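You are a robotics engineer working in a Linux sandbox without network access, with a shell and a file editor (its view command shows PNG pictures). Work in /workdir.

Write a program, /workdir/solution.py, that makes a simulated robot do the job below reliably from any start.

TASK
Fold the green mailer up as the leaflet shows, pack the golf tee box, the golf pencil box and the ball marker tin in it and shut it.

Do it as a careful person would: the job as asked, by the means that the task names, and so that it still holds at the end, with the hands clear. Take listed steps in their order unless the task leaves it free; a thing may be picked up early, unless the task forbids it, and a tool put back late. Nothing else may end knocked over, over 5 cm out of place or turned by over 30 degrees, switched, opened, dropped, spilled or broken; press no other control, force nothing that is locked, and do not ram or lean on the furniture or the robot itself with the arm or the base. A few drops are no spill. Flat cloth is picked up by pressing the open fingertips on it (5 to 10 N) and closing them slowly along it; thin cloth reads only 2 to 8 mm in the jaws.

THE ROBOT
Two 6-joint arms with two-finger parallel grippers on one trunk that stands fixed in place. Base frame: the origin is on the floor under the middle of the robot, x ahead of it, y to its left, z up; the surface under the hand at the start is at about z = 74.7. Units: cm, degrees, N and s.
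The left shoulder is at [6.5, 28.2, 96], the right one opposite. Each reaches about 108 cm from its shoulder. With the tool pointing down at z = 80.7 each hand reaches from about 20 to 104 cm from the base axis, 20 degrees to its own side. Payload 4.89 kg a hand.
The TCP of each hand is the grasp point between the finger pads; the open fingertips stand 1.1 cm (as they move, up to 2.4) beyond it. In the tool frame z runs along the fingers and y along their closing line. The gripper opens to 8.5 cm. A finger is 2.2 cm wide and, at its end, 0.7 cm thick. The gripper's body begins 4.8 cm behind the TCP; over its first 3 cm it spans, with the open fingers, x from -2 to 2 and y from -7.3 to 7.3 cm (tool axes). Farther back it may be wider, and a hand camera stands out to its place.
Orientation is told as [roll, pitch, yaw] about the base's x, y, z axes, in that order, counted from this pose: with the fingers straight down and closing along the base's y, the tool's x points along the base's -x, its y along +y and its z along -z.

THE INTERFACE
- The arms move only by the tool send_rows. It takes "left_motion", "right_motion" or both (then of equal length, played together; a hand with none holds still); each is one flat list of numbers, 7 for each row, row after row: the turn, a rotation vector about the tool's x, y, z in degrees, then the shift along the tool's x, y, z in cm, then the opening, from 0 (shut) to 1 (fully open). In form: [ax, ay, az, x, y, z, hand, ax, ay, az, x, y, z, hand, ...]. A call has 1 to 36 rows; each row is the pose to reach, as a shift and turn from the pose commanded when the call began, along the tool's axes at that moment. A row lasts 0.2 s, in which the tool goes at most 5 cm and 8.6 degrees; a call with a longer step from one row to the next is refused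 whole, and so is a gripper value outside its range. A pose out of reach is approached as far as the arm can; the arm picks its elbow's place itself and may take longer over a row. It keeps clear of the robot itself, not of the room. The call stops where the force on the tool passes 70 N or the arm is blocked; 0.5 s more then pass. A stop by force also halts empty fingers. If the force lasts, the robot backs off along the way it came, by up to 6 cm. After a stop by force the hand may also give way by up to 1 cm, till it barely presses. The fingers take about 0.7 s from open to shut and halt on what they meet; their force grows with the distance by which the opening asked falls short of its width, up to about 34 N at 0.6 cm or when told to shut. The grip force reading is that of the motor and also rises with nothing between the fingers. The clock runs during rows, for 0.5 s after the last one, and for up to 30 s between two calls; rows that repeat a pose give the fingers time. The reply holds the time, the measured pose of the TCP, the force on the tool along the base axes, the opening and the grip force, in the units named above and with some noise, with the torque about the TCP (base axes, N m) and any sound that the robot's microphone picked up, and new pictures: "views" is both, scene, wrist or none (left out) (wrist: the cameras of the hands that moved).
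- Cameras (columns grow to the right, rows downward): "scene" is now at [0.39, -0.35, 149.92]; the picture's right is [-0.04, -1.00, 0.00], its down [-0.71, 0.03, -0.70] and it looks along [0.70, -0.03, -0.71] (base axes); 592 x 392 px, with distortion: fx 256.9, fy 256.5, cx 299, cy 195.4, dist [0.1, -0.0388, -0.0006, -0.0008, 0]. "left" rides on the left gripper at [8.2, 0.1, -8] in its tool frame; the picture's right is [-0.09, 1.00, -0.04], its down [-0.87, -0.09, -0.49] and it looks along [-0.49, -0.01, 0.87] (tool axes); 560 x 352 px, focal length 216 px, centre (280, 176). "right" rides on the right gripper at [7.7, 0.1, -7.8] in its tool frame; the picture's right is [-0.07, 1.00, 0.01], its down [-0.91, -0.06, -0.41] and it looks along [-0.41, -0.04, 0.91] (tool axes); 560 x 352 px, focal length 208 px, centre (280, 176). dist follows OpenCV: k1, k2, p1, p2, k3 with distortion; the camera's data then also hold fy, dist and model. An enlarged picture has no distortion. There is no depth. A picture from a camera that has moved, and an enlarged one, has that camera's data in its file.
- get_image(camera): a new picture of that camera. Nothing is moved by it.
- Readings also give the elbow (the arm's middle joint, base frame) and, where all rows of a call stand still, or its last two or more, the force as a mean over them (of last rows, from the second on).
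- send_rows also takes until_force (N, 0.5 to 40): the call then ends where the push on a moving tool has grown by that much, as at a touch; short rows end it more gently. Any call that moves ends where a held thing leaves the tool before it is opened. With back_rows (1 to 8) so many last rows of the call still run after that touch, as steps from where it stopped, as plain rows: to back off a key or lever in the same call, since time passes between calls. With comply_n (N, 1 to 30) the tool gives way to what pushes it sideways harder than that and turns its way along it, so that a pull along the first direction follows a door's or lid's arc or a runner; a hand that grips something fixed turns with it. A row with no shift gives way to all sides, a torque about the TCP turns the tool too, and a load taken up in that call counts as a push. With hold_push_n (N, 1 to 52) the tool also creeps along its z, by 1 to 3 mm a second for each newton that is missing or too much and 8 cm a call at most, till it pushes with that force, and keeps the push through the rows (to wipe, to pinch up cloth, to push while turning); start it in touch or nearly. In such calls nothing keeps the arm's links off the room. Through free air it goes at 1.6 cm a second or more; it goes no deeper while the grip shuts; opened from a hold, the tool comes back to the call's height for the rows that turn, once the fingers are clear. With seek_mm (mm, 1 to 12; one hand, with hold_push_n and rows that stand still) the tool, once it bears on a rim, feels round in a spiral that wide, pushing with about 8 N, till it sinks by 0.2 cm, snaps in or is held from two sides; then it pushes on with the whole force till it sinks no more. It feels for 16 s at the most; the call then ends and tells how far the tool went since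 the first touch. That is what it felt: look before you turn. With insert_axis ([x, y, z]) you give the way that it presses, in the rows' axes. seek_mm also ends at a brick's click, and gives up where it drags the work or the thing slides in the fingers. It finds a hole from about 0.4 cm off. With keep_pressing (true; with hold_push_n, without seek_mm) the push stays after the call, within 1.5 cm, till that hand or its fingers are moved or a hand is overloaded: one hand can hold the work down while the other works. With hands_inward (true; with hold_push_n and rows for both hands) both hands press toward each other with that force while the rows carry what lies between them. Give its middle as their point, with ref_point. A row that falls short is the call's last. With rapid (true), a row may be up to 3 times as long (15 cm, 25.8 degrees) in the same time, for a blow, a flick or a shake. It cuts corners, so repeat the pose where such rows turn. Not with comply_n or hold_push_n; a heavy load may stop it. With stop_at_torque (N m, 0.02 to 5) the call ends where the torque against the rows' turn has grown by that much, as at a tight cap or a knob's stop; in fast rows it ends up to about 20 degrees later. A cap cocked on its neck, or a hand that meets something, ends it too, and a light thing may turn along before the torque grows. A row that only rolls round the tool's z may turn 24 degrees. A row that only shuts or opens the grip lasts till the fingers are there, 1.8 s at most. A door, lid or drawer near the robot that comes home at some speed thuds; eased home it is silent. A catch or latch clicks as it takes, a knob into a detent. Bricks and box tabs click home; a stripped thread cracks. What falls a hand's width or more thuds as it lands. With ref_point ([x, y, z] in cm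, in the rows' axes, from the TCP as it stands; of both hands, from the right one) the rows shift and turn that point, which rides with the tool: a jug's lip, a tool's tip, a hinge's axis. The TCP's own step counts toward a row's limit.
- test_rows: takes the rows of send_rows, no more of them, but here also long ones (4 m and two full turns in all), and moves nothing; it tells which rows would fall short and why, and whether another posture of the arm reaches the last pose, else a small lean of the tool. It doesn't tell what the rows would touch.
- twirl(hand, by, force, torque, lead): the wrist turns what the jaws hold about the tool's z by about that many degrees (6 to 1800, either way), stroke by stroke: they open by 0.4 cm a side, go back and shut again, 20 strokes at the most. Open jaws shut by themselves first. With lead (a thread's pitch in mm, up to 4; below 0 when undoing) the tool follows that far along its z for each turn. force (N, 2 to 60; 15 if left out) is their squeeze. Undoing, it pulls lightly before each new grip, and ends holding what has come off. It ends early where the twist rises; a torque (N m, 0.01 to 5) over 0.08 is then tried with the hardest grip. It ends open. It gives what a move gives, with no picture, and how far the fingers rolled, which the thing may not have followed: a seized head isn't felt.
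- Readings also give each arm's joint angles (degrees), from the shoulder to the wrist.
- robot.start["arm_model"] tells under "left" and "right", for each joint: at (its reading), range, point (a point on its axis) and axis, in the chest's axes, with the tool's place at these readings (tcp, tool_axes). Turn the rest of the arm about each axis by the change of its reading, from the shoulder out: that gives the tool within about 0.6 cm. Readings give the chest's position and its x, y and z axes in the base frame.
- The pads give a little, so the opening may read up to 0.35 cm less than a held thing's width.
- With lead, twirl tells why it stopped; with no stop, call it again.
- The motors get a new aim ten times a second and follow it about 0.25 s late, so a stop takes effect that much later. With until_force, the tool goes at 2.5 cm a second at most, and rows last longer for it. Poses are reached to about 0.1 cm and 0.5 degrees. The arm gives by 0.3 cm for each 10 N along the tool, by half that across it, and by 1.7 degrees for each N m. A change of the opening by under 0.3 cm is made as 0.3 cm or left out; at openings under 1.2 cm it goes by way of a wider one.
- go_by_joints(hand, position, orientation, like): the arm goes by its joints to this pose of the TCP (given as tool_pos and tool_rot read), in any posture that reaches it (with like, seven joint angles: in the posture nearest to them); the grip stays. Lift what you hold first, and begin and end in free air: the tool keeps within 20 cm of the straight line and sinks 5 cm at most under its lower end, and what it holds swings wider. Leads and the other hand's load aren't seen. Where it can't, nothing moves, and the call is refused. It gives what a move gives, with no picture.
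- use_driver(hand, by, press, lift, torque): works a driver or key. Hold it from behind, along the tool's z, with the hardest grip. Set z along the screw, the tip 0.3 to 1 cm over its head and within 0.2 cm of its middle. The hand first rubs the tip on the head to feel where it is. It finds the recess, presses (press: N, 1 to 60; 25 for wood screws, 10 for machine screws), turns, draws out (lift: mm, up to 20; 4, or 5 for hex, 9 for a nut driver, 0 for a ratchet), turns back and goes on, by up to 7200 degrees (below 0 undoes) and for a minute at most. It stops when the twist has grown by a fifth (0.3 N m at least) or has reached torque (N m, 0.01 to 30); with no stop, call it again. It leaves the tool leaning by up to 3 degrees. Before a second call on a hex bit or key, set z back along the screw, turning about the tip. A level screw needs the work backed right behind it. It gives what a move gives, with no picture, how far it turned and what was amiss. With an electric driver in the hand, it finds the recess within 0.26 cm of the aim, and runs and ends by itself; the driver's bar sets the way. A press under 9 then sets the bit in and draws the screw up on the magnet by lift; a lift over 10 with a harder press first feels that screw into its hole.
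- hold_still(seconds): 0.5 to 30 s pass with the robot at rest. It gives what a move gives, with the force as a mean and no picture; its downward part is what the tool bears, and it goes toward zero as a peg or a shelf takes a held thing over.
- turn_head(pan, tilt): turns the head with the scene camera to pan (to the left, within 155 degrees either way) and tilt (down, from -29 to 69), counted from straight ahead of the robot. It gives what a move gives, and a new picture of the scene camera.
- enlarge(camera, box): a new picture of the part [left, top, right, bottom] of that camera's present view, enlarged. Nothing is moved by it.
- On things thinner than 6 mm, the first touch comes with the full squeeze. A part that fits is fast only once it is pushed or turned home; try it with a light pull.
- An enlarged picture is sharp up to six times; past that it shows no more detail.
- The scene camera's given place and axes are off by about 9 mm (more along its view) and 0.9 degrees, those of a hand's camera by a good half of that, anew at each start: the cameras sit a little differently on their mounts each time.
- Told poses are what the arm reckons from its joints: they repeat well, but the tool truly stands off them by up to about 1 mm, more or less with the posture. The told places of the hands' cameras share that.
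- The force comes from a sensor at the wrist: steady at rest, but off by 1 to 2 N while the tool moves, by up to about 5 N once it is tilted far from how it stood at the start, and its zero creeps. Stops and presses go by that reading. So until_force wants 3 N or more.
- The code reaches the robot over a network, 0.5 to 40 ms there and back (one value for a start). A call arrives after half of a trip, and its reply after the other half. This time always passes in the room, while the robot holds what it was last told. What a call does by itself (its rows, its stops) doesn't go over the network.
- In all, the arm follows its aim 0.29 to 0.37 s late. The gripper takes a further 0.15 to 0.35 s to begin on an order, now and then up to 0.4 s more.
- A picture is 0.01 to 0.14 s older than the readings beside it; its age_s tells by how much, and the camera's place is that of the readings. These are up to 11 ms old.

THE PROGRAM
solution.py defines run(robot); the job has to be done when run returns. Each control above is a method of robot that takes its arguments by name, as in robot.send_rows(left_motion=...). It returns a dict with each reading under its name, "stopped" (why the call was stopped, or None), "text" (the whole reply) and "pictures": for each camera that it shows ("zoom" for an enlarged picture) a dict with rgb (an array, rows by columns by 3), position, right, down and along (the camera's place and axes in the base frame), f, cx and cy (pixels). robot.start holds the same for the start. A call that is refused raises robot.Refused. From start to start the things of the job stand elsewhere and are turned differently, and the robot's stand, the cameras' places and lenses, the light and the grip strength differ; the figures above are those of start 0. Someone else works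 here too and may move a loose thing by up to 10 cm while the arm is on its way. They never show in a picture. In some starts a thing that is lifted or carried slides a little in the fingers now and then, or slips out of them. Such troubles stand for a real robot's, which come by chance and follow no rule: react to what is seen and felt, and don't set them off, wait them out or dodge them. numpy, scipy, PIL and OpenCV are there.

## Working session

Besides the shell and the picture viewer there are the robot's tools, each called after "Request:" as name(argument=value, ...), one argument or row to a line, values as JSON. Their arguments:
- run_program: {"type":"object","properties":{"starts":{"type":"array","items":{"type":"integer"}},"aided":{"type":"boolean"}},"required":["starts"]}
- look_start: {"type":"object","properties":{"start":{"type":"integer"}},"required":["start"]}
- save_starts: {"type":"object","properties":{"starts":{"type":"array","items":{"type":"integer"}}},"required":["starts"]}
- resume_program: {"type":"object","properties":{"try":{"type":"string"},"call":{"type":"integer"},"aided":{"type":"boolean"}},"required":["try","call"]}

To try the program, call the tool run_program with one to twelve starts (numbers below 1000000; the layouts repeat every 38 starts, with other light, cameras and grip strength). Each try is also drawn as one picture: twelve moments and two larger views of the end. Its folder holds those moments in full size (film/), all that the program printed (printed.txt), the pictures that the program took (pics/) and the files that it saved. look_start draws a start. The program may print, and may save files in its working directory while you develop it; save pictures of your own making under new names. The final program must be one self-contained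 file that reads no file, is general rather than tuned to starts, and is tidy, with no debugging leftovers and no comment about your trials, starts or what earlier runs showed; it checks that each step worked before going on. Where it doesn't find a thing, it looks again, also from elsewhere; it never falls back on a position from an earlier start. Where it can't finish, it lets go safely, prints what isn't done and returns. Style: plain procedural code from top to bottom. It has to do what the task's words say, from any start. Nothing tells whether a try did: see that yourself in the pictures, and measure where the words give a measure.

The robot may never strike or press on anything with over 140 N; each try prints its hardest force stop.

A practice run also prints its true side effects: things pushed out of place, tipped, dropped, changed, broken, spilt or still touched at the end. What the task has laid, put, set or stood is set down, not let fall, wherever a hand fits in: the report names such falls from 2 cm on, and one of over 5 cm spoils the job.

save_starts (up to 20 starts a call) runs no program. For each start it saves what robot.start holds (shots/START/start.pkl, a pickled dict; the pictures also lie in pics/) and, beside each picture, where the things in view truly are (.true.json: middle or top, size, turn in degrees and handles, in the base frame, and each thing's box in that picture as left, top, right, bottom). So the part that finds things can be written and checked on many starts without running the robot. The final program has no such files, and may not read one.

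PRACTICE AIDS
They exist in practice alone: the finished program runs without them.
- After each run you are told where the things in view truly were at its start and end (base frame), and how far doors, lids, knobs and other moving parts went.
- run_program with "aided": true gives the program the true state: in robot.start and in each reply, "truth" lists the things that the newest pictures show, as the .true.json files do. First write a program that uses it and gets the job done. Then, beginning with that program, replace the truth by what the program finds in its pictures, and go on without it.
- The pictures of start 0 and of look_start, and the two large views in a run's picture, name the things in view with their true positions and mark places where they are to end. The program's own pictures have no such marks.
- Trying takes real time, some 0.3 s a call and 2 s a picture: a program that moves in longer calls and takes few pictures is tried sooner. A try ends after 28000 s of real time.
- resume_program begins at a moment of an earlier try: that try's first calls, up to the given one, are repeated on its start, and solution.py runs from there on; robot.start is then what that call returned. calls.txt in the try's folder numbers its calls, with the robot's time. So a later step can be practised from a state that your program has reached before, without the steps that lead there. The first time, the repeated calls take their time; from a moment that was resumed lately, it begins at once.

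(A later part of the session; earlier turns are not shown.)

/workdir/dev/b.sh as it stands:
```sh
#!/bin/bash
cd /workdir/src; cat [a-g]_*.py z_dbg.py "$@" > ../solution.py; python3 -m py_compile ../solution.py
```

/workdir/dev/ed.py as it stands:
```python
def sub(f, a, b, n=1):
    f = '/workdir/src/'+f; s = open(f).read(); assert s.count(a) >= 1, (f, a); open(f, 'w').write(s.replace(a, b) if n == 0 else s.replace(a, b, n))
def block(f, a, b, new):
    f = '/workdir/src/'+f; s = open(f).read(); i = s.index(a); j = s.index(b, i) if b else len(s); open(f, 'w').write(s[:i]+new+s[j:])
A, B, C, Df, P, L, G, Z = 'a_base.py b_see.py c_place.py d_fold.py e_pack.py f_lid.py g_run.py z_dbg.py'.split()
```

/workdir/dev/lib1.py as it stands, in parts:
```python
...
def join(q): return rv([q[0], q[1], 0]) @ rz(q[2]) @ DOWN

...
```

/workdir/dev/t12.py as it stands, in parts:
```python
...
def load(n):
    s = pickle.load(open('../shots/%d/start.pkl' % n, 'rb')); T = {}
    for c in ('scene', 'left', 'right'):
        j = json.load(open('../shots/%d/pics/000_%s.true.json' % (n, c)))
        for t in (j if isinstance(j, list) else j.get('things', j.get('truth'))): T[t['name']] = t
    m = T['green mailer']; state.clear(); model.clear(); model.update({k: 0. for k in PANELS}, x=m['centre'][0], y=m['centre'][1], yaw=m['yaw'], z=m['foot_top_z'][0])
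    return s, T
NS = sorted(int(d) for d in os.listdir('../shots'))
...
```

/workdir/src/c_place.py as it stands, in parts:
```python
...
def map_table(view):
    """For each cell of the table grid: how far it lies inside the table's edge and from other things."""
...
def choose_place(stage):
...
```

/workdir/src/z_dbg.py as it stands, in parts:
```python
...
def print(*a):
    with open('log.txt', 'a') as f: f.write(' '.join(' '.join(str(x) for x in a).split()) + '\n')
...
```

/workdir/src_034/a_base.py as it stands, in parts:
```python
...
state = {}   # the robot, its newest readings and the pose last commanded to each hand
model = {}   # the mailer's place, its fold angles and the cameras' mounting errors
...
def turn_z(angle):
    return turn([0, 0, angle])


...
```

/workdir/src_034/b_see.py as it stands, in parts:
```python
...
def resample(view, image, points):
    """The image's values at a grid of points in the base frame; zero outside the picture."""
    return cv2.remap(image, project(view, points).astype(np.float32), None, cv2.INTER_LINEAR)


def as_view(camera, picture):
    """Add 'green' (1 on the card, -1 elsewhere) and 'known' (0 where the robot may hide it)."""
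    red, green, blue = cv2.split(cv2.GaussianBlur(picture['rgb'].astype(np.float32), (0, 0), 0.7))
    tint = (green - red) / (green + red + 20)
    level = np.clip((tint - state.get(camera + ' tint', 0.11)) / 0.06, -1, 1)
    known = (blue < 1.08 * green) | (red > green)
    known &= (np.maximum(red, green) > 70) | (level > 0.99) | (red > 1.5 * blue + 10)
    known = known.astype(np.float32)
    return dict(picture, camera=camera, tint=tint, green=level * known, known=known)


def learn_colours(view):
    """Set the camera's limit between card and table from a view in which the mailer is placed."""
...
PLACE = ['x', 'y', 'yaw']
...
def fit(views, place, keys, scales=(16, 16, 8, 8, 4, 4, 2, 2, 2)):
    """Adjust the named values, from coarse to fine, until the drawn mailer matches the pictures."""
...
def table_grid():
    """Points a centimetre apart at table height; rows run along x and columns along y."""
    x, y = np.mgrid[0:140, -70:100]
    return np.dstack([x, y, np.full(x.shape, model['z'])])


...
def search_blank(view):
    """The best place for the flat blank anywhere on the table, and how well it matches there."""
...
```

```bash
cd /workdir/dev && python3 - <<'EOF'
exec(open('ed.py').read())
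sub(B, "' tint', 0.11)", "' tint', 0.075)")
EOF
cat > t13.py <<'EOF'
from t12 import *
from multiprocessing import Pool
cv2.setNumThreads(1)
def one(n):
    s, T = load(n); true = dict(model); model['z'] = 75.
    v = as_view('scene', s['pictures']['scene']); score, place = search_blank(v)
    model.update(fit([v], {**model, **place}, PLACE, (4, 2, 2))); learn_colours(v)
    inside, clear = state['map'] = map_table(v); g = choose_place('walls')
    im = resample(v, v['rgb'], table_grid()).copy(); im[np.abs(inside) < 1.1] = (0, 0, 255); im[clear < 0] = (255, 0, 255)
    tr = T['gift tray']; c = clear[int(tr['centre'][0]), int(tr['centre'][1]+70)]
    pts = np.array(tr['centre']) + np.array([(a*tr['size'][0]/2, b*tr['size'][1]/2, 0) for a in (-1, 0, 1) for b in (-1, 0, 1)]) @ turn_z(tr['yaw']).T
    pts2 = np.array(tr['centre']) + np.array([(a*tr['size'][1]/2, b*tr['size'][0]/2, 0) for a in (-1, 0, 1) for b in (-1, 0, 1)]) @ turn_z(tr['yaw']).T
    c = min(clear[np.round(p[:, 0]).astype(int), np.round(p[:, 1]+70).astype(int)].max() for p in (pts, pts2))
    return n, score, np.hypot(model['x']-true['x'], model['y']-true['y']), (model['yaw']-true['yaw']+180) % 360-180, c, g, im[::-1, ::-1]
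with Pool(2) as p: R = p.map(one, sorted(NS, key=lambda n: (n % 38, n)))
print(np.percentile([r[1:5] for r in R], [0, 5, 50, 95, 100], axis=0))
for l in range(20): print(l, *['%d:%s' % (r[0], ','.join('%d' % x for x in r[5])) + ('!%.2f,%.1f,%.0f,%.1f' % r[1:5] if r[1] < .6 or r[2] > 4 or abs(r[3]) > 4 or r[4] > 4 else '') for r in R if r[0] % 38 == l])
pickle.dump(R, open('/tmp/maps.pkl', 'wb'))
EOF
time python3 t13.py
```

```text
multiprocessing.pool.RemoteTraceback: 
"""
Traceback (most recent call last):
  File "/workdir/dev/t13.py", line 10, in one
    tr = T['gift tray']; c = clear[int(tr['centre'][0]), int(tr['centre'][1]+70)]
         ~^^^^^^^^^^^^^
KeyError: 'gift tray'
"""

The above exception was the direct cause of the following exception:

Traceback (most recent call last):
  File "/workdir/dev/t13.py", line 15, in <module>
    with Pool(2) as p: R = p.map(one, sorted(NS, key=lambda n: (n % 38, n)))
                           ~~~~~^^^^^^^^^^^^^^^^^^^^^^^^^^^^^^^^^^^^^^^^^^^^
KeyError: 'gift tray'

real	0m5.733s
user	0m9.518s
sys	0m0.988s
```

```bash
cd /workdir/dev && sed -i "s/tr = T\['gift tray'\];/tr = T.get('gift tray') or T[PENCILS];/" t13.py && time python3 t13.py
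```

```text
[[ 0.48  0.13 -2.51 -2.  ]
 [ 0.67  0.49 -1.18 -1.  ]
 [ 0.81  1.54 -0.01  2.2 ]
 [ 0.92  2.63  1.43  4.2 ]
 [ 0.94  3.17  1.85  9.79]]
0 0:68,20,-88 114:68,19,-88 152:68,19,-88 190:68,19,-88
1 1:46,17,-96!0.88,1.6,-1,6.4 77:46,17,-96 115:47,18,-96 153:44,17,-92 191:48,19,-96!0.85,2.3,-0,4.2
2 2:63,21,-92 78:62,23,-92 116:64,22,-90 154:64,23,-92 192:61,22,-92
3 3:68,25,-92 79:68,21,-98 117:71,27,-92 155:68,23,-96 193:69,23,-94
4 4:69,21,-76 80:72,24,-86 118:73,24,-86 156:70,24,-86 194:73,26,-86
5 5:53,27,-86!0.90,2.2,-1,4.2 81:51,28,-86 119:52,27,-88 157:50,28,-86 195:49,27,-86
6 6:67,19,-88 82:64,19,-90 120:64,19,-90 158:64,19,-90 196:68,19,-88
7 7:73,17,-70 83:76,27,-78 121:76,21,-82 159:76,23,-84 197:76,23,-80
8 8:66,19,-88!0.58,2.0,0,4.0 84:70,19,-86 122:67,19,-88!0.48,1.2,-3,1.4 160:66,19,-88!0.75,2.5,-1,5.0 198:67,19,-88
9 9:42,23,-78 85:42,24,-78 123:42,19,-86 161:42,20,-86 199:42,24,-78
10 10:42,23,-82 48:42,21,-84 86:46,20,-90!0.84,1.8,0,4.2 124:45,22,-90 162:42,22,-84 200:48,33,-74
11 11:65,19,-88 87:66,19,-88 125:67,19,-88 163:64,14,-88 201:64,19,-88
12 12:70,22,-88 88:69,23,-88 126:74,21,-86 164:70,12,-94 202:69,23,-88
13 13:48,20,-94 89:51,20,-94 127:49,21,-92 165:51,21,-94 203:51,20,-94!0.79,0.8,-0,9.8
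14 14:51,19,-94 90:51,19,-94 128:55,20,-94 166:53,19,-94 204:53,19,-94
15 15:69,19,-86 91:69,19,-88 129:70,19,-86 167:70,18,-86 205:71,20,-86
16 16:65,26,-88 92:67,23,-88 130:64,22,-90!0.69,3.0,-1,4.2 168:64,24,-90 206:66,25,-88
17 17:73,21,-84 93:73,22,-84 131:73,22,-84 169:71,20,-88 207:73,21,-84
18 18:55,20,-94 94:53,20,-94 132:55,20,-94 170:47,20,-92 208:55,20,-94
19 19:47,22,-90 95:51,21,-96 133:47,24,-86!0.71,2.3,-0,7.2 171:47,20,-92 209:47,21,-92
real	0m15.048s
user	0m26.072s
sys	0m2.196s
```

```bash
cd /workdir/dev && python3 - <<'EOF'
import pickle, numpy as np, cv2
R = {r[0]: r for r in pickle.load(open('/tmp/maps.pkl', 'rb'))}
ims = [cv2.putText(cv2.resize(R[n][6], None, fx=2, fy=2, interpolation=0), str(n), (3, 18), 0, .6, (255, 255, 0), 2) for n in (200, 48, 203, 133, 164, 163, 83, 123)]
cv2.imwrite('../pics/s.png', np.vstack([np.hstack(ims[:4]), np.hstack(ims[4:])])[..., ::-1])
EOF
```

```text
(no output)
```

View /workdir/pics/s.png

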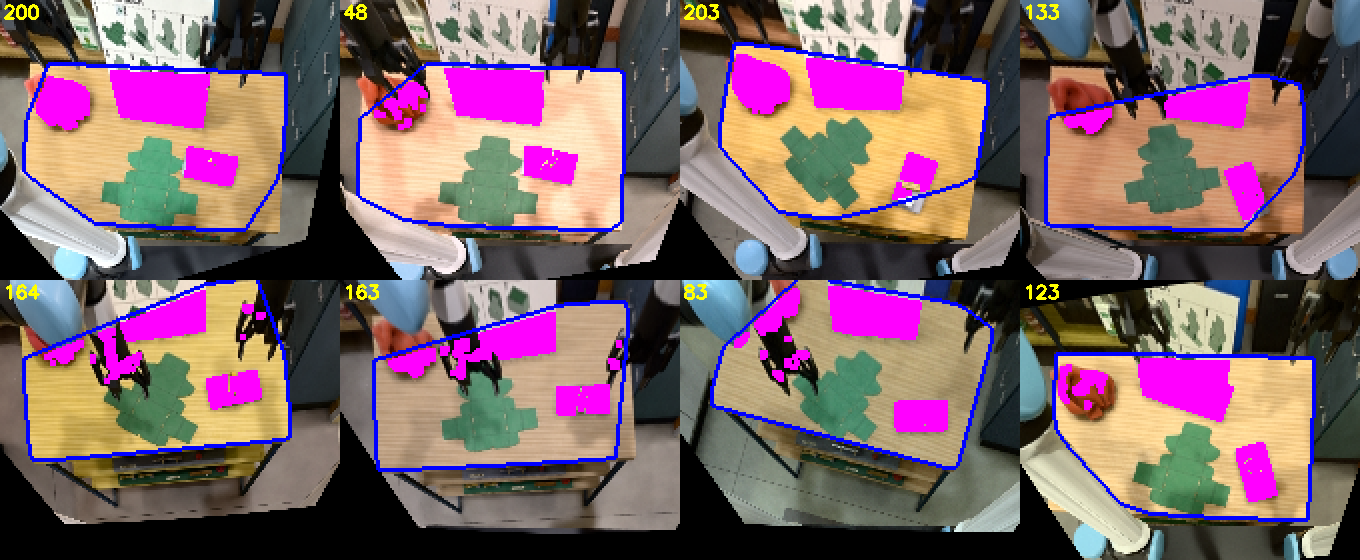

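```bash
cd /workdir && dev/b.sh && cat > dev/final.sh <<'EOF'
#!/bin/bash
cd /workdir/src; cat [a-g]_*.py | grep -v '#DBG$' | python3 -c "
import sys, re
s = sys.stdin.read()
s = re.sub(r'\n+(# -{20,})', r'\n\n\n\1', s)
open('../solution.py', 'w').write(s.rstrip() + '\n')"
python3 -m py_compile ../solution.py; wc ../solution.py
EOF
chmod +x dev/final.sh
```

```text
(no output)
```

Request:
run_program(
  starts=[48,200,197,195,131,198,161,82,83,123],
  aided=true,
)

```text
start 48: the program ran to its end; ended at 865 s after 364 calls; force stops 0; side effects: none; picture: runs/049_start48/film.png
truly, at the start (base frame, cm): green mailer middle [41.3, 24.4, 75.2], turned -98.0 degrees; golf tee box middle [56.5, -13.4, 76.3], turned -178.0 degrees; green mailer inside top [41.7, 24.3, 75.3], turned -98.0 degrees; golf pencil box middle [56.9, -5.6, 76.2], turned -41.0 degrees; ball marker tin middle [56.8, 2.9, 76.2], turned 1.0 degrees; gift tray middle [56.9, -5.6, 75.5], turned -13.0 degrees; green mailer left back ear middle [52.0, 34.0, 75.2], turned to 0.0 degrees (shut 90.0, open 0.0); green mailer left lid wing middle [61.0, 32.1, 75.2], turned to 0.0 degrees (shut 90.0, open 0.0); green mailer left wall top middle [43.7, 40.7, 75.2], turned to 0.0 degrees (shut 90.0, open 0.0); green mailer left outer wall middle [43.1, 36.8, 75.2], turned to -0.0 degrees (shut 90.0, open 0.0); green mailer left inner wall middle [44.2, 44.6, 75.2], turned to 0.0 degrees (shut 90.0, open 0.0); green mailer back wall middle [50.5, 23.1, 75.2], turned to -0.0 degrees (shut 90.0, open 0.0); green mailer lid middle [59.6, 21.8, 75.2], turned to -0.0 degrees (shut 90.0, open 0.0); green mailer right lid wing middle [58.0, 11.4, 75.2], turned to 0.0 degrees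 (shut 90.0, open 0.0); green mailer left front ear middle [33.8, 36.6, 75.2], turned to -0.0 degrees (shut 90.0, open 0.0); green mailer tuck flap middle [68.3, 20.5, 75.2], turned to -0.0 degrees (shut 90.0, open 0.0)
truly, at the end (base frame, cm): green mailer middle [60.3, 26.9, 75.2], turned -89.0 degrees; golf tee box middle [60.7, 31.7, 76.2], turned -180.0 degrees; green mailer inside top [60.7, 27.0, 75.3], turned -89.0 degrees; green mailer right wall top middle [60.5, 18.4, 82.5], turned to 85.7 degrees (shut 90.0, open 0.0); green mailer left wall top middle [60.1, 35.5, 82.5], turned to 89.8 degrees (shut 90.0, open 0.0); green mailer right lid wing middle [60.6, 19.2, 79.5], turned to 89.2 degrees (shut 90.0, open 0.0); green mailer right outer wall middle [60.5, 18.1, 78.9], turned to 89.6 degrees (shut 90.0, open 0.0); green mailer left lid wing middle [60.3, 34.7, 79.5], turned to 89.2 degrees (shut 90.0, open 0.0); green mailer left outer wall middle [60.0, 35.8, 78.9], turned to 89.6 degrees (shut 90.0, open 0.0); green mailer right inner wall middle [60.5, 18.8, 78.9], turned to 93.7 degrees (shut 90.0, open 0.0); green mailer left inner wall middle [60.1, 35.1, 78.9], turned to 89.6 degrees (shut 90.0, open 0.0); green mailer right front ear middle [57.3, 18.4, 78.7], turned to 89.5 degrees (shut 90.0, open 0.0); green mailer left front ear middle [56.9, 35.4, 78.7], turned to 89.5 degrees (shut 90.0, open 0.0); green mailer left back ear middle [63.1, 35.5, 78.6], turned to 89.5 degrees (shut 90.0, open 0.0); gift tray middle [58.4, -6.1, 75.5], turned -19.0 degrees; green mailer lid middle [60.3, 26.9, 82.2], turned to 91.4 degrees (shut 90.0, open 0.0)
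truly, parts that move: green mailer left back ear turns from 90 (shut) to 0 (open) degrees: 0 at the start, -40.2 to 144.1 on the way, 89.5 at the end; green mailer left lid wing turns from 90 (shut) to 0 (open) degrees: 0 at the start, 0 to 150 on the way, 89.2 at the end; green mailer left wall top turns from 90 (shut) to 0 (open) degrees: 0 at the start, 0 to 98 on the way, 89.8 at the end; green mailer left outer wall turns from 90 (shut) to 0 (open) degrees: -0 at the start, -0 to 90.1 on the way, 89.6 at the end; green mailer left inner wall turns from 90 (shut) to 0 (open) degrees: 0 at the start, 0 to 110.2 on the way, 89.6 at the end; green mailer back wall turns from 90 (shut) to 0 (open) degrees: -0 at the start, -0.7 to 151 on the way, 91 at the end; green mailer lid turns from 90 (shut) to 0 (open) degrees: -0 at the start, -5.4 to 91.4 on the way, 91.4 at the end; green mailer right lid wing turns from 90 (shut) to 0 (open) degrees: 0 at the start, 0 to 148.8 on the way, 89.2 at the end

start 200: the program ran to its end; ended at 1072 s after 454 calls; force stops 0; side effects: none; picture: runs/049_start200/film.png
truly, at the start (base frame, cm): green mailer middle [41.3, 24.4, 75.2], turned -98.0 degrees; golf tee box middle [56.5, -13.4, 76.3], turned -178.0 degrees; green mailer inside top [41.7, 24.3, 75.3], turned -98.0 degrees; golf pencil box middle [56.9, -5.6, 76.2], turned -41.0 degrees; ball marker tin middle [56.8, 2.9, 76.2], turned 1.0 degrees; gift tray middle [56.9, -5.6, 75.5], turned -13.0 degrees; green mailer left lid wing middle [61.0, 32.1, 75.2], turned to 0.0 degrees (shut 90.0, open 0.0); green mailer left back ear middle [52.0, 34.0, 75.2], turned to 0.0 degrees (shut 90.0, open 0.0); green mailer left wall top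 middle [43.7, 40.7, 75.2], turned to 0.0 degrees (shut 90.0, open 0.0); green mailer left inner wall middle [44.2, 44.6, 75.2], turned to 0.0 degrees (shut 90.0, open 0.0); green mailer right lid wing middle [58.0, 11.4, 75.2], turned to 0.0 degrees (shut 90.0, open 0.0); green mailer left outer wall middle [43.1, 36.8, 75.2], turned to -0.0 degrees (shut 90.0, open 0.0); green mailer lid middle [59.6, 21.8, 75.2], turned to -0.0 degrees (shut 90.0, open 0.0); green mailer right back ear middle [48.8, 12.2, 75.2], turned to 0.0 degrees (shut 90.0, open 0.0); green mailer back wall middle [50.5, 23.1, 75.2], turned to -0.0 degrees (shut 90.0, open 0.0); green mailer right inner wall middle [38.4, 4.2, 75.2], turned to 0.0 degrees (shut 90.0, open 0.0)
truly, at the end (base frame, cm): green mailer middle [60.2, 28.0, 75.2], turned -90.0 degrees; green mailer left wall top middle [60.2, 36.5, 82.5], turned to 90.3 degrees (shut 90.0, open 0.0); green mailer right wall top middle [60.3, 19.5, 82.5], turned to 90.7 degrees (shut 90.0, open 0.0); green mailer left lid wing middle [60.4, 35.7, 79.5], turned to 89.2 degrees (shut 90.0, open 0.0); green mailer right lid wing middle [60.5, 20.3, 79.5], turned to 89.2 degrees (shut 90.0, open 0.0); green mailer left outer wall middle [60.2, 36.8, 78.9], turned to 89.6 degrees (shut 90.0, open 0.0); green mailer right outer wall middle [60.3, 19.1, 78.9], turned to 89.6 degrees (shut 90.0, open 0.0); green mailer left inner wall middle [60.2, 36.1, 78.9], turned to 89.1 degrees (shut 90.0, open 0.0); green mailer right inner wall middle [60.3, 19.9, 78.9], turned to 88.7 degrees (shut 90.0, open 0.0); green mailer right front ear middle [57.1, 19.5, 78.7], turned to 89.5 degrees (shut 90.0, open 0.0); green mailer left back ear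 middle [63.2, 36.5, 78.6], turned to 89.5 degrees (shut 90.0, open 0.0); green mailer left front ear middle [57.0, 36.5, 78.7], turned to 89.5 degrees (shut 90.0, open 0.0); green mailer right back ear middle [63.4, 19.5, 78.6], turned to 89.5 degrees (shut 90.0, open 0.0); gift tray middle [57.0, -6.0, 75.5], turned -13.0 degrees; green mailer lid middle [60.3, 28.0, 82.2], turned to 91.4 degrees (shut 90.0, open 0.0); green mailer back wall middle [65.8, 28.0, 78.8], turned to 91.0 degrees (shut 90.0, open 0.0)
truly, parts that move: green mailer left lid wing turns from 90 (shut) to 0 (open) degrees: 0 at the start, 0 to 151 on the way, 89.2 at the end; green mailer left back ear turns from 90 (shut) to 0 (open) degrees: 0 at the start, -42.2 to 143.3 on the way, 89.5 at the end; green mailer left wall top turns from 90 (shut) to 0 (open) degrees: 0 at the start, 0 to 98.1 on the way, 90.3 at the end; green mailer left inner wall turns from 90 (shut) to 0 (open) degrees: 0 at the start, 0 to 109.7 on the way, 89.1 at the end; green mailer right lid wing turns from 90 (shut) to 0 (open) degrees: 0 at the start, 0 to 151.5 on the way, 89.2 at the end; green mailer left outer wall turns from 90 (shut) to 0 (open) degrees: -0 at the start, -0.5 to 90.3 on the way, 89.6 at the end; green mailer lid turns from 90 (shut) to 0 (open) degrees: -0 at the start, -5.1 to 91.4 on the way, 91.4 at the end; green mailer right back ear turns from 90 (shut) to 0 (open) degrees: 0 at the start, -42.2 to 142.3 on the way, 89.5 at the end

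start 197: the program ran to its end; ended at 870 s after 369 calls; force stops 0; side effects: none; picture: runs/049_start197/film.png
truly, at the start (base frame, cm): green mailer middle [77.6, 24.3, 75.6], turned -129.0 degrees; golf tee box middle [72.1, -11.7, 76.8], turned 165.0 degrees; green mailer inside top [77.9, 24.1, 75.7], turned -129.0 degrees; golf pencil box middle [69.7, -18.7, 76.7], turned -174.0 degrees; ball marker tin middle [69.8, -25.0, 76.7], turned -151.0 degrees; green mailer front wall middle [70.4, 30.1, 75.6], turned to 0.0 degrees (shut 90.0, open 0.0); green mailer right front ear middle [63.6, 21.4, 75.6], turned to -0.0 degrees (shut 90.0, open 0.0); green mailer left front ear middle [77.3, 38.6, 75.6], turned to -0.0 degrees (shut 90.0, open 0.0); green mailer right outer wall middle [69.8, 14.5, 75.6], turned to -0.0 degrees (shut 90.0, open 0.0); green mailer right wall top middle [67.3, 11.4, 75.6], turned to 0.0 degrees (shut 90.0, open 0.0); green mailer left outer wall middle [85.4, 34.1, 75.6], turned to -0.0 degrees (shut 90.0, open 0.0); green mailer right inner wall middle [64.9, 8.4, 75.6], turned to 0.0 degrees (shut 90.0, open 0.0); green mailer left wall top middle [87.9, 37.2, 75.6], turned to 0.0 degrees (shut 90.0, open 0.0); green mailer back wall middle [84.9, 18.5, 75.6], turned to -0.0 degrees (shut 90.0, open 0.0); green mailer right back ear middle [77.9, 10.0, 75.6], turned to 0.0 degrees (shut 90.0, open 0.0); gift tray middle [71.4, -19.1, 76.0], turned -178.0 degrees
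truly, at the end (base frame, cm): green mailer middle [71.2, 13.7, 75.6], turned -86.0 degrees; golf tee box middle [71.5, 18.8, 76.6], turned -178.0 degrees; green mailer inside top [71.6, 13.8, 75.7], turned -86.0 degrees; golf pencil box middle [71.8, 13.6, 76.6], turned -176.0 degrees; green mailer right wall top middle [71.8, 5.2, 82.9], turned to 89.3 degrees (shut 90.0, open 0.0); green mailer left wall top middle [70.6, 22.2, 82.9], turned to 87.1 degrees (shut 90.0, open 0.0); green mailer right outer wall middle [71.8, 4.9, 79.3], turned to 89.6 degrees (shut 90.0, open 0.0); green mailer right lid wing middle [71.9, 6.1, 80.0], turned to 91.1 degrees (shut 90.0, open 0.0); green mailer left lid wing middle [70.9, 21.4, 80.0], turned to 90.0 degrees (shut 90.0, open 0.0); green mailer left outer wall middle [70.6, 22.6, 79.3], turned to 89.6 degrees (shut 90.0, open 0.0); green mailer right inner wall middle [71.8, 5.6, 79.3], turned to 90.1 degrees (shut 90.0, open 0.0); green mailer left inner wall middle [70.6, 21.9, 79.3], turned to 92.3 degrees (shut 90.0, open 0.0); green mailer right front ear middle [68.6, 5.0, 79.1], turned to 89.5 degrees (shut 90.0, open 0.0); green mailer left front ear middle [67.4, 22.0, 79.1], turned to 89.5 degrees (shut 90.0, open 0.0); green mailer left back ear middle [73.7, 22.4, 79.1], turned to 89.5 degrees (shut 90.0, open 0.0); gift tray middle [71.4, -19.1, 76.0], turned -178.0 degrees
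truly, parts that move: green mailer front wall turns from 90 (shut) to 0 (open) degrees: 0 at the start, 0 to 139.9 on the way, 89.3 at the end; green mailer right front ear turns from 90 (shut) to 0 (open) degrees: -0 at the start, -9.8 to 150.9 on the way, 89.5 at the end; green mailer left front ear turns from 90 (shut) to 0 (open) degrees: -0 at the start, -9.8 to 147.8 on the way, 89.5 at the end; green mailer right outer wall turns from 90 (shut) to 0 (open) degrees: -0 at the start, -0 to 90.3 on the way, 89.6 at the end; green mailer right wall top turns from 90 (shut) to 0 (open) degrees: 0 at the start, 0 to 98.2 on the way, 89.3 at the end; green mailer left outer wall turns from 90 (shut) to 0 (open) degrees: -0 at the start, -0.6 to 90.2 on the way, 89.6 at the end; green mailer right inner wall turns from 90 (shut) to 0 (open) degrees: 0 at the start, 0 to 110.5 on the way, 90.1 at the end; green mailer left wall top turns from 90 (shut) to 0 (open) degrees: 0 at the start, 0 to 98 on the way, 87.1 at the end

start 195: the program ran to its end; ended at 539 s after 233 calls; force stops 0; side effects: none; picture: runs/049_start195/film.png
truly, at the start (base frame, cm): green mailer middle [37.5, 24.6, 75.3], turned -101.0 degrees; golf tee box middle [42.1, -5.9, 76.5], turned -168.0 degrees; green mailer inside top [37.9, 24.5, 75.4], turned -101.0 degrees; golf pencil box middle [46.1, -12.0, 76.3], turned -3.0 degrees; ball marker tin middle [47.6, -19.4, 76.3], turned -160.0 degrees; gift tray middle [45.0, -12.9, 75.6], turned -166.0 degrees; mailer leaflet middle [91.4, 28.8, 88.4], turned -94.0 degrees; green mailer left lid wing middle [57.6, 31.2, 75.3], turned to 0.0 degrees (shut 90.0, open 0.0); green mailer left back ear middle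 [48.7, 33.6, 75.3], turned to 0.0 degrees (shut 90.0, open 0.0); green mailer tuck flap middle [64.2, 19.3, 75.3], turned to -0.0 degrees (shut 90.0, open 0.0); green mailer right lid wing middle [53.5, 10.8, 75.3], turned to 0.0 degrees (shut 90.0, open 0.0); green mailer lid middle [55.6, 21.0, 75.3], turned to -0.0 degrees (shut 90.0, open 0.0); green mailer left inner wall middle [41.6, 44.6, 75.3], turned to 0.0 degrees (shut 90.0, open 0.0); green mailer left wall top middle [40.8, 40.8, 75.3], turned to 0.0 degrees (shut 90.0, open 0.0); red gym shorts middle [84.0, 69.1, 78.3], its own corners (two of the hem, then the upper outer ends) [[79.7, 70.1, 75.2], [80.3, 57.7, 75.3], [90.9, 57.2, 75.7], [93.8, 70.0, 75.3]], the middle of its top edge [86.6, 61.6, 75.2], 18% lying open; green mailer back wall middle [46.7, 22.8, 75.3], turned to -0.0 degrees (shut 90.0, open 0.0)
truly, at the end (base frame, cm): green mailer middle [50.4, 27.1, 75.3], turned -84.0 degrees; golf tee box middle [42.1, -5.9, 76.5], turned -168.0 degrees; green mailer inside top [50.8, 27.2, 75.4], turned -84.0 degrees; golf pencil box middle [46.1, -12.0, 76.3], turned -3.0 degrees; ball marker tin middle [47.6, -19.4, 76.3], turned -160.0 degrees; green mailer right lid wing middle [58.4, 17.5, 87.9], turned to 0.9 degrees (shut 90.0, open 0.0); green mailer left lid wing middle [56.2, 38.2, 87.9], turned to 0.1 degrees (shut 90.0, open 0.0); green mailer tuck flap middle [58.1, 27.9, 96.7], turned to 0.6 degrees (shut 90.0, open 0.0); green mailer lid middle [57.3, 27.9, 88.0], turned to 1.1 degrees (shut 90.0, open 0.0); green mailer right inner wall middle [52.6, 6.8, 75.4], turned to 1.0 degrees (shut 90.0, open 0.0); green mailer left inner wall middle [48.3, 47.4, 75.4], turned to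 0.8 degrees (shut 90.0, open 0.0); green mailer right back ear middle [58.6, 17.1, 78.6], turned to -22.6 degrees (shut 90.0, open 0.0); green mailer left front ear middle [44.7, 35.1, 79.5], turned to 87.8 degrees (shut 90.0, open 0.0); green mailer right front ear middle [44.6, 15.4, 78.5], turned to 0.4 degrees (shut 90.0, open 0.0); green mailer left back ear middle [53.0, 36.2, 79.0], turned to 84.9 degrees (shut 90.0, open 0.0); green mailer right wall top middle [52.2, 10.7, 75.3], turned to 0.9 degrees (shut 90.0, open 0.0)
truly, parts that move: green mailer left lid wing turns from 90 (shut) to 0 (open) degrees: 0 at the start, 0 to 0.3 on the way, 0.1 at the end; green mailer left back ear turns from 90 (shut) to 0 (open) degrees: 0 at the start, -43 to 146.1 on the way, 84.9 at the end; green mailer tuck flap turns from 90 (shut) to 0 (open) degrees: -0 at the start, -6.6 to 0.6 on the way, 0.6 at the end; green mailer right lid wing turns from 90 (shut) to 0 (open) degrees: 0 at the start, 0 to 1.3 on the way, 0.9 at the end; green mailer lid turns from 90 (shut) to 0 (open) degrees: -0 at the start, -2.2 to 13.7 on the way, 1.1 at the end; green mailer left inner wall turns from 90 (shut) to 0 (open) degrees: 0 at the start, 0 to 0.8 on the way, 0.8 at the end; green mailer left wall top turns from 90 (shut) to 0 (open) degrees: 0 at the start, 0 to 0.8 on the way, 0.7 at the end; green mailer back wall turns from 90 (shut) to 0 (open) degrees: -0 at the start, -0 to 151.8 on the way, 83.7 at the end

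start 131: the program ran to its end; ended at 861 s after 360 calls; force stops 0; side effects: none; picture: runs/049_start131/film.png
truly, at the start (base frame, cm): green mailer middle [70.6, 16.7, 76.1], turned -150.0 degrees; golf tee box middle [60.1, -6.1, 77.3], turned -63.0 degrees; green mailer inside top [70.8, 16.4, 76.2], turned -150.0 degrees; golf pencil box middle [53.3, -9.9, 77.1], turned 88.0 degrees; ball marker tin middle [46.0, -12.6, 77.2], turned -78.0 degrees; gift tray middle [51.7, -9.3, 76.5], turned 118.0 degrees; green mailer left front ear middle [75.6, 30.2, 76.1], turned to -0.0 degrees (shut 90.0, open 0.0); green mailer front wall middle [66.0, 24.8, 76.1], turned to 0.0 degrees (shut 90.0, open 0.0); green mailer right front ear middle [56.5, 19.3, 76.1], turned to -0.0 degrees (shut 90.0, open 0.0); green mailer left outer wall middle [81.4, 22.9, 76.1], turned to -0.0 degrees (shut 90.0, open 0.0); green mailer right lid wing middle [70.6, -4.4, 76.1], turned to 0.0 degrees (shut 90.0, open 0.0); green mailer left wall top middle [84.9, 24.9, 76.1], turned to 0.0 degrees (shut 90.0, open 0.0); green mailer right back ear middle [65.5, 3.3, 76.1], turned to 0.0 degrees (shut 90.0, open 0.0); green mailer right inner wall middle [52.8, 6.7, 76.1], turned to 0.0 degrees (shut 90.0, open 0.0); green mailer left inner wall middle [88.3, 26.8, 76.1], turned to 0.0 degrees (shut 90.0, open 0.0); green mailer right wall top middle [56.2, 8.6, 76.1], turned to 0.0 degrees (shut 90.0, open 0.0)
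truly, at the end (base frame, cm): green mailer middle [69.6, 20.0, 76.1], turned -88.0 degrees; golf tee box middle [70.1, 24.8, 77.2], turned -178.0 degrees; green mailer inside top [70.0, 20.0, 76.2], turned -88.0 degrees; golf pencil box middle [70.1, 19.8, 77.0], turned 2.0 degrees; ball marker tin middle [72.6, 15.3, 77.1], turned -76.0 degrees; green mailer right wall top middle [69.9, 11.5, 83.4], turned to 83.4 degrees (shut 90.0, open 0.0); green mailer left wall top middle [69.3, 28.5, 83.4], turned to 91.3 degrees (shut 90.0, open 0.0); green mailer right outer wall middle [70.0, 11.1, 79.8], turned to 89.7 degrees (shut 90.0, open 0.0); green mailer right lid wing middle [70.1, 12.3, 80.5], turned to 90.6 degrees (shut 90.0, open 0.0); green mailer left lid wing middle [69.5, 27.7, 80.5], turned to 89.2 degrees (shut 90.0, open 0.0); green mailer left outer wall middle [69.2, 28.8, 79.8], turned to 89.6 degrees (shut 90.0, open 0.0); green mailer right inner wall middle [69.9, 11.9, 79.9], turned to 96.0 degrees (shut 90.0, open 0.0); green mailer left inner wall middle [69.3, 28.1, 79.8], turned to 88.2 degrees (shut 90.0, open 0.0); green mailer right front ear middle [66.8, 11.4, 79.6], turned to 89.5 degrees (shut 90.0, open 0.0); green mailer left front ear middle [66.1, 28.4, 79.6], turned to 89.5 degrees (shut 90.0, open 0.0); green mailer left back ear middle [72.3, 28.6, 79.6], turned to 89.5 degrees (shut 90.0, open 0.0)
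truly, parts that move: green mailer left front ear turns from 90 (shut) to 0 (open) degrees: -0 at the start, -11.3 to 149.7 on the way, 89.5 at the end; green mailer front wall turns from 90 (shut) to 0 (open) degrees: 0 at the start, 0 to 140.6 on the way, 89.3 at the end; green mailer right front ear turns from 90 (shut) to 0 (open) degrees: -0 at the start, -11.3 to 148.7 on the way, 89.5 at the end; green mailer left outer wall turns from 90 (shut) to 0 (open) degrees: -0 at the start, -0 to 90.3 on the way, 89.6 at the end; green mailer right lid wing turns from 90 (shut) to 0 (open) degrees: 0 at the start, 0 to 153 on the way, 90.6 at the end; green mailer left wall top turns from 90 (shut) to 0 (open) degrees: 0 at the start, 0 to 98.5 on the way, 91.3 at the end; green mailer right back ear turns from 90 (shut) to 0 (open) degrees: 0 at the start, -40 to 143.2 on the way, 89.5 at the end; green mailer right inner wall turns from 90 (shut) to 0 (open) degrees: 0 at the start, 0 to 109.5 on the way, 96 at the end

start 198: the program ran to its end; ended at 1001 s after 406 calls; force stops 0; side effects: none; picture: runs/049_start198/film.png
truly, at the start (base frame, cm): green mailer middle [75.4, 25.1, 75.0], turned -49.0 degrees; golf tee box middle [92.3, -16.5, 76.1], turned -59.0 degrees; green mailer inside top [75.7, 25.4, 75.2], turned -49.0 degrees; golf pencil box middle [84.0, -20.3, 76.1], turned -33.0 degrees; ball marker tin middle [79.1, -27.2, 76.1], turned -70.0 degrees; green mailer left front ear middle [61.2, 27.5, 75.0], turned to -0.0 degrees (shut 90.0, open 0.0); green mailer front wall middle [68.3, 19.1, 75.0], turned to 0.0 degrees (shut 90.0, open 0.0); green mailer left outer wall middle [67.2, 34.6, 75.0], turned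 to -0.0 degrees (shut 90.0, open 0.0); green mailer left wall top middle [64.6, 37.6, 75.0], turned to 0.0 degrees (shut 90.0, open 0.0); green mailer left inner wall middle [62.1, 40.6, 75.0], turned to 0.0 degrees (shut 90.0, open 0.0); green mailer right front ear middle [75.6, 10.8, 75.0], turned to -0.0 degrees (shut 90.0, open 0.0); green mailer left back ear middle [75.1, 39.4, 75.0], turned to 0.0 degrees (shut 90.0, open 0.0); green mailer back wall middle [82.4, 31.2, 75.0], turned to -0.0 degrees (shut 90.0, open 0.0); green mailer right outer wall middle [83.5, 15.6, 75.0], turned to -0.0 degrees (shut 90.0, open 0.0); green mailer right wall top middle [86.1, 12.6, 75.0], turned to 0.0 degrees (shut 90.0, open 0.0); green mailer right back ear middle [89.5, 22.7, 75.0], turned to 0.0 degrees (shut 90.0, open 0.0)
truly, at the end (base frame, cm): green mailer middle [62.5, 11.8, 75.0], turned -90.0 degrees; green mailer inside top [62.9, 11.8, 75.2], turned -90.0 degrees; green mailer right wall top middle [62.6, 3.3, 82.3], turned to 90.9 degrees (shut 90.0, open 0.0); green mailer left wall top middle [62.5, 20.4, 82.3], turned to 93.4 degrees (shut 90.0, open 0.0); green mailer right lid wing middle [62.8, 4.1, 79.4], turned to 89.3 degrees (shut 90.0, open 0.0); green mailer right outer wall middle [62.6, 3.0, 78.7], turned to 89.6 degrees (shut 90.0, open 0.0); green mailer left lid wing middle [62.7, 19.5, 79.4], turned to 90.0 degrees (shut 90.0, open 0.0); green mailer left outer wall middle [62.4, 20.7, 78.7], turned to 89.6 degrees (shut 90.0, open 0.0); green mailer right inner wall middle [62.6, 3.7, 78.7], turned to 88.5 degrees (shut 90.0, open 0.0); green mailer right front ear middle [59.4, 3.3, 78.6], turned to 89.5 degrees (shut 90.0, open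 0.0); green mailer left inner wall middle [62.5, 20.0, 78.7], turned to 86.1 degrees (shut 90.0, open 0.0); green mailer right back ear middle [65.7, 3.4, 78.5], turned to 89.5 degrees (shut 90.0, open 0.0); green mailer left front ear middle [59.3, 20.3, 78.6], turned to 89.5 degrees (shut 90.0, open 0.0); green mailer left back ear middle [65.5, 20.4, 78.5], turned to 89.5 degrees (shut 90.0, open 0.0); green mailer lid middle [62.6, 11.8, 82.1], turned to 91.4 degrees (shut 90.0, open 0.0); green mailer back wall middle [68.1, 11.9, 78.7], turned to 91.0 degrees (shut 90.0, open 0.0)
truly, parts that move: green mailer left front ear turns from 90 (shut) to 0 (open) degrees: -0 at the start, -12.2 to 147.7 on the way, 89.5 at the end; green mailer front wall turns from 90 (shut) to 0 (open) degrees: 0 at the start, 0 to 141 on the way, 89.3 at the end; green mailer left outer wall turns from 90 (shut) to 0 (open) degrees: -0 at the start, -0.5 to 90.2 on the way, 89.6 at the end; green mailer left wall top turns from 90 (shut) to 0 (open) degrees: 0 at the start, 0 to 98.1 on the way, 93.4 at the end; green mailer left inner wall turns from 90 (shut) to 0 (open) degrees: 0 at the start, 0 to 110.1 on the way, 86.1 at the end; green mailer right front ear turns from 90 (shut) to 0 (open) degrees: -0 at the start, -12.2 to 149.9 on the way, 89.5 at the end; green mailer left back ear turns from 90 (shut) to 0 (open) degrees: 0 at the start, -40.5 to 146.3 on the way, 89.5 at the end; green mailer back wall turns from 90 (shut) to 0 (open) degrees: -0 at the start, -0.8 to 151.1 on the way, 91 at the end

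start 161: the program ran to its end; ended at 828 s after 348 calls; force stops 0; side effects: none; picture: runs/049_start161/film.png
truly, at the start (base frame, cm): green mailer middle [38.0, 20.6, 74.5], turned -105.0 degrees; golf tee box middle [53.9, -13.8, 75.6], turned -68.0 degrees; green mailer inside top [38.4, 20.5, 74.6], turned -105.0 degrees; golf pencil box middle [44.9, -14.6, 75.5], turned -138.0 degrees; ball marker tin middle [34.6, -20.0, 75.5], turned -8.0 degrees; green mailer left lid wing middle [58.5, 25.8, 74.5], turned to 0.0 degrees (shut 90.0, open 0.0); green mailer left back ear middle [49.7, 28.8, 74.5], turned to 0.0 degrees (shut 90.0, open 0.0); green mailer left wall top middle [42.3, 36.5, 74.5], turned to 0.0 degrees (shut 90.0, open 0.0); green mailer left inner wall middle [43.4, 40.2, 74.5], turned to 0.0 degrees (shut 90.0, open 0.0); green mailer left outer wall middle [41.3, 32.6, 74.5], turned to -0.0 degrees (shut 90.0, open 0.0); green mailer lid middle [55.8, 15.7, 74.5], turned to -0.0 degrees (shut 90.0, open 0.0); green mailer back wall middle [47.0, 18.1, 74.5], turned to -0.0 degrees (shut 90.0, open 0.0); green mailer tuck flap middle [64.2, 13.4, 74.5], turned to -0.0 degrees (shut 90.0, open 0.0); gift tray middle [43.7, -16.1, 74.8], turned 105.0 degrees; mailer leaflet middle [84.0, 17.8, 87.6], turned -109.0 degrees; green mailer left front ear middle [32.1, 33.6, 74.5], turned to -0.0 degrees (shut 90.0, open 0.0)
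truly, at the end (base frame, cm): green mailer middle [53.6, 13.9, 74.5], turned -93.0 degrees; ball marker tin middle [56.2, 8.8, 75.4], turned -15.0 degrees; green mailer right wall top middle [53.1, 5.4, 81.8], turned to 90.6 degrees (shut 90.0, open 0.0); green mailer left wall top middle [54.1, 22.4, 81.8], turned to 93.7 degrees (shut 90.0, open 0.0); green mailer left lid wing middle [54.2, 21.6, 78.8], turned to 89.2 degrees (shut 90.0, open 0.0); green mailer right lid wing middle [53.3, 6.2, 78.8], turned to 89.2 degrees (shut 90.0, open 0.0); green mailer left outer wall middle [54.1, 22.7, 78.2], turned to 89.6 degrees (shut 90.0, open 0.0); green mailer right outer wall middle [53.1, 5.1, 78.2], turned to 89.6 degrees (shut 90.0, open 0.0); green mailer right inner wall middle [53.1, 5.8, 78.2], turned to 88.8 degrees (shut 90.0, open 0.0); green mailer left inner wall middle [54.0, 22.0, 78.1], turned to 85.7 degrees (shut 90.0, open 0.0); green mailer left front ear middle [50.9, 22.6, 78.0], turned to 89.5 degrees (shut 90.0, open 0.0); green mailer right front ear middle [49.9, 5.6, 78.0], turned to 89.5 degrees (shut 90.0, open 0.0); green mailer left back ear middle [57.1, 22.2, 77.9], turned to 89.5 degrees (shut 90.0, open 0.0); gift tray middle [43.3, -16.3, 74.8], turned 105.0 degrees; green mailer lid middle [53.6, 13.9, 81.5], turned to 91.4 degrees (shut 90.0, open 0.0); green mailer back wall middle [59.1, 13.6, 78.1], turned to 91.0 degrees (shut 90.0, open 0.0)
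truly, parts that move: green mailer left lid wing turns from 90 (shut) to 0 (open) degrees: 0 at the start, -0.1 to 149.9 on the way, 89.2 at the end; green mailer left back ear turns from 90 (shut) to 0 (open) degrees: 0 at the start, -45.5 to 144.5 on the way, 89.5 at the end; green mailer left wall top turns from 90 (shut) to 0 (open) degrees: 0 at the start, 0 to 98.2 on the way, 93.7 at the end; green mailer left inner wall turns from 90 (shut) to 0 (open) degrees: 0 at the start, 0 to 109.9 on the way, 85.7 at the end; green mailer left outer wall turns from 90 (shut) to 0 (open) degrees: -0 at the start, -0.6 to 90.3 on the way, 89.6 at the end; green mailer lid turns from 90 (shut) to 0 (open) degrees: -0 at the start, -4.6 to 91.4 on the way, 91.4 at the end; green mailer back wall turns from 90 (shut) to 0 (open) degrees: -0 at the start, -0 to 152.4 on the way, 91 at the end; green mailer tuck flap turns from 90 (shut) to 0 (open) degrees: -0 at the start, -8.8 to 122 on the way, 88.3 at the end

start 82: the program ran to its end; ended at 872 s after 403 calls; force stops 0; side effects: none; picture: runs/049_start82/film.png
truly, at the start (base frame, cm): green mailer middle [76.7, 17.3, 75.5], turned -76.0 degrees; golf tee box middle [49.8, -11.9, 76.6], turned -72.0 degrees; green mailer inside top [77.0, 17.4, 75.6], turned -76.0 degrees; golf pencil box middle [55.3, -17.2, 76.6], turned -148.0 degrees; ball marker tin middle [58.0, -22.2, 76.5], turned 0.0 degrees; gift tray middle [54.2, -18.2, 75.8], turned -146.0 degrees; green mailer left front ear middle [65.1, 25.7, 75.5], turned to -0.0 degrees (shut 90.0, open 0.0); green mailer front wall middle [67.7, 15.0, 75.5], turned to 0.0 degrees (shut 90.0, open 0.0); green mailer left outer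 wall middle [73.6, 29.4, 75.5], turned to -0.0 degrees (shut 90.0, open 0.0); green mailer left wall top middle [72.6, 33.2, 75.5], turned to 0.0 degrees (shut 90.0, open 0.0); green mailer left inner wall middle [71.7, 37.0, 75.5], turned to 0.0 degrees (shut 90.0, open 0.0); green mailer left back ear middle [82.8, 30.2, 75.5], turned to 0.0 degrees (shut 90.0, open 0.0); green mailer right front ear middle [70.5, 4.3, 75.5], turned to -0.0 degrees (shut 90.0, open 0.0); green mailer back wall middle [85.7, 19.5, 75.5], turned to -0.0 degrees (shut 90.0, open 0.0); green mailer right outer wall middle [79.7, 5.1, 75.5], turned to -0.0 degrees (shut 90.0, open 0.0); green mailer right wall top middle [80.7, 1.3, 75.5], turned to 0.0 degrees (shut 90.0, open 0.0)
truly, at the end (base frame, cm): green mailer middle [60.4, 14.9, 75.5], turned -89.0 degrees; golf tee box middle [61.1, 19.7, 76.5], turned 179.0 degrees; green mailer inside top [60.8, 14.9, 75.6], turned -89.0 degrees; golf pencil box middle [61.1, 14.3, 76.4], turned -179.0 degrees; green mailer right wall top middle [60.5, 6.4, 82.8], turned to 87.8 degrees (shut 90.0, open 0.0); green mailer left wall top middle [60.3, 23.4, 82.8], turned to 90.1 degrees (shut 90.0, open 0.0); green mailer right lid wing middle [60.7, 7.2, 79.8], turned to 89.3 degrees (shut 90.0, open 0.0); green mailer right outer wall middle [60.5, 6.0, 79.1], turned to 89.6 degrees (shut 90.0, open 0.0); green mailer left lid wing middle [60.5, 22.6, 79.8], turned to 89.2 degrees (shut 90.0, open 0.0); green mailer left outer wall middle [60.3, 23.7, 79.1], turned to 89.6 degrees (shut 90.0, open 0.0); green mailer right inner wall middle [60.5, 6.7, 79.2], turned to 91.6 degrees (shut 90.0, open 0.0); green mailer left inner wall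 middle [60.3, 23.0, 79.2], turned to 89.3 degrees (shut 90.0, open 0.0); green mailer right front ear middle [57.3, 6.3, 79.0], turned to 89.5 degrees (shut 90.0, open 0.0); green mailer right back ear middle [63.6, 6.4, 78.9], turned to 89.5 degrees (shut 90.0, open 0.0); green mailer left front ear middle [57.1, 23.3, 79.0], turned to 89.5 degrees (shut 90.0, open 0.0); green mailer left back ear middle [63.3, 23.4, 78.9], turned to 89.5 degrees (shut 90.0, open 0.0)
truly, parts that move: green mailer left front ear turns from 90 (shut) to 0 (open) degrees: -0 at the start, -12.9 to 149.3 on the way, 89.5 at the end; green mailer front wall turns from 90 (shut) to 0 (open) degrees: 0 at the start, 0 to 141.4 on the way, 89.3 at the end; green mailer left outer wall turns from 90 (shut) to 0 (open) degrees: -0 at the start, -0.1 to 90.2 on the way, 89.6 at the end; green mailer left wall top turns from 90 (shut) to 0 (open) degrees: 0 at the start, 0 to 98 on the way, 90.1 at the end; green mailer left inner wall turns from 90 (shut) to 0 (open) degrees: 0 at the start, 0 to 109.5 on the way, 89.3 at the end; green mailer left back ear turns from 90 (shut) to 0 (open) degrees: 0 at the start, -40.4 to 141.1 on the way, 89.5 at the end; green mailer right front ear turns from 90 (shut) to 0 (open) degrees: -0 at the start, -12.9 to 148.9 on the way, 89.5 at the end; green mailer back wall turns from 90 (shut) to 0 (open) degrees: -0 at the start, -0 to 151.1 on the way, 91 at the end

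start 83: the program ran to its end; ended at 522 s after 197 calls; force stops 1, the hardest at 79 N; side effects: none; picture: runs/049_start83/film.png
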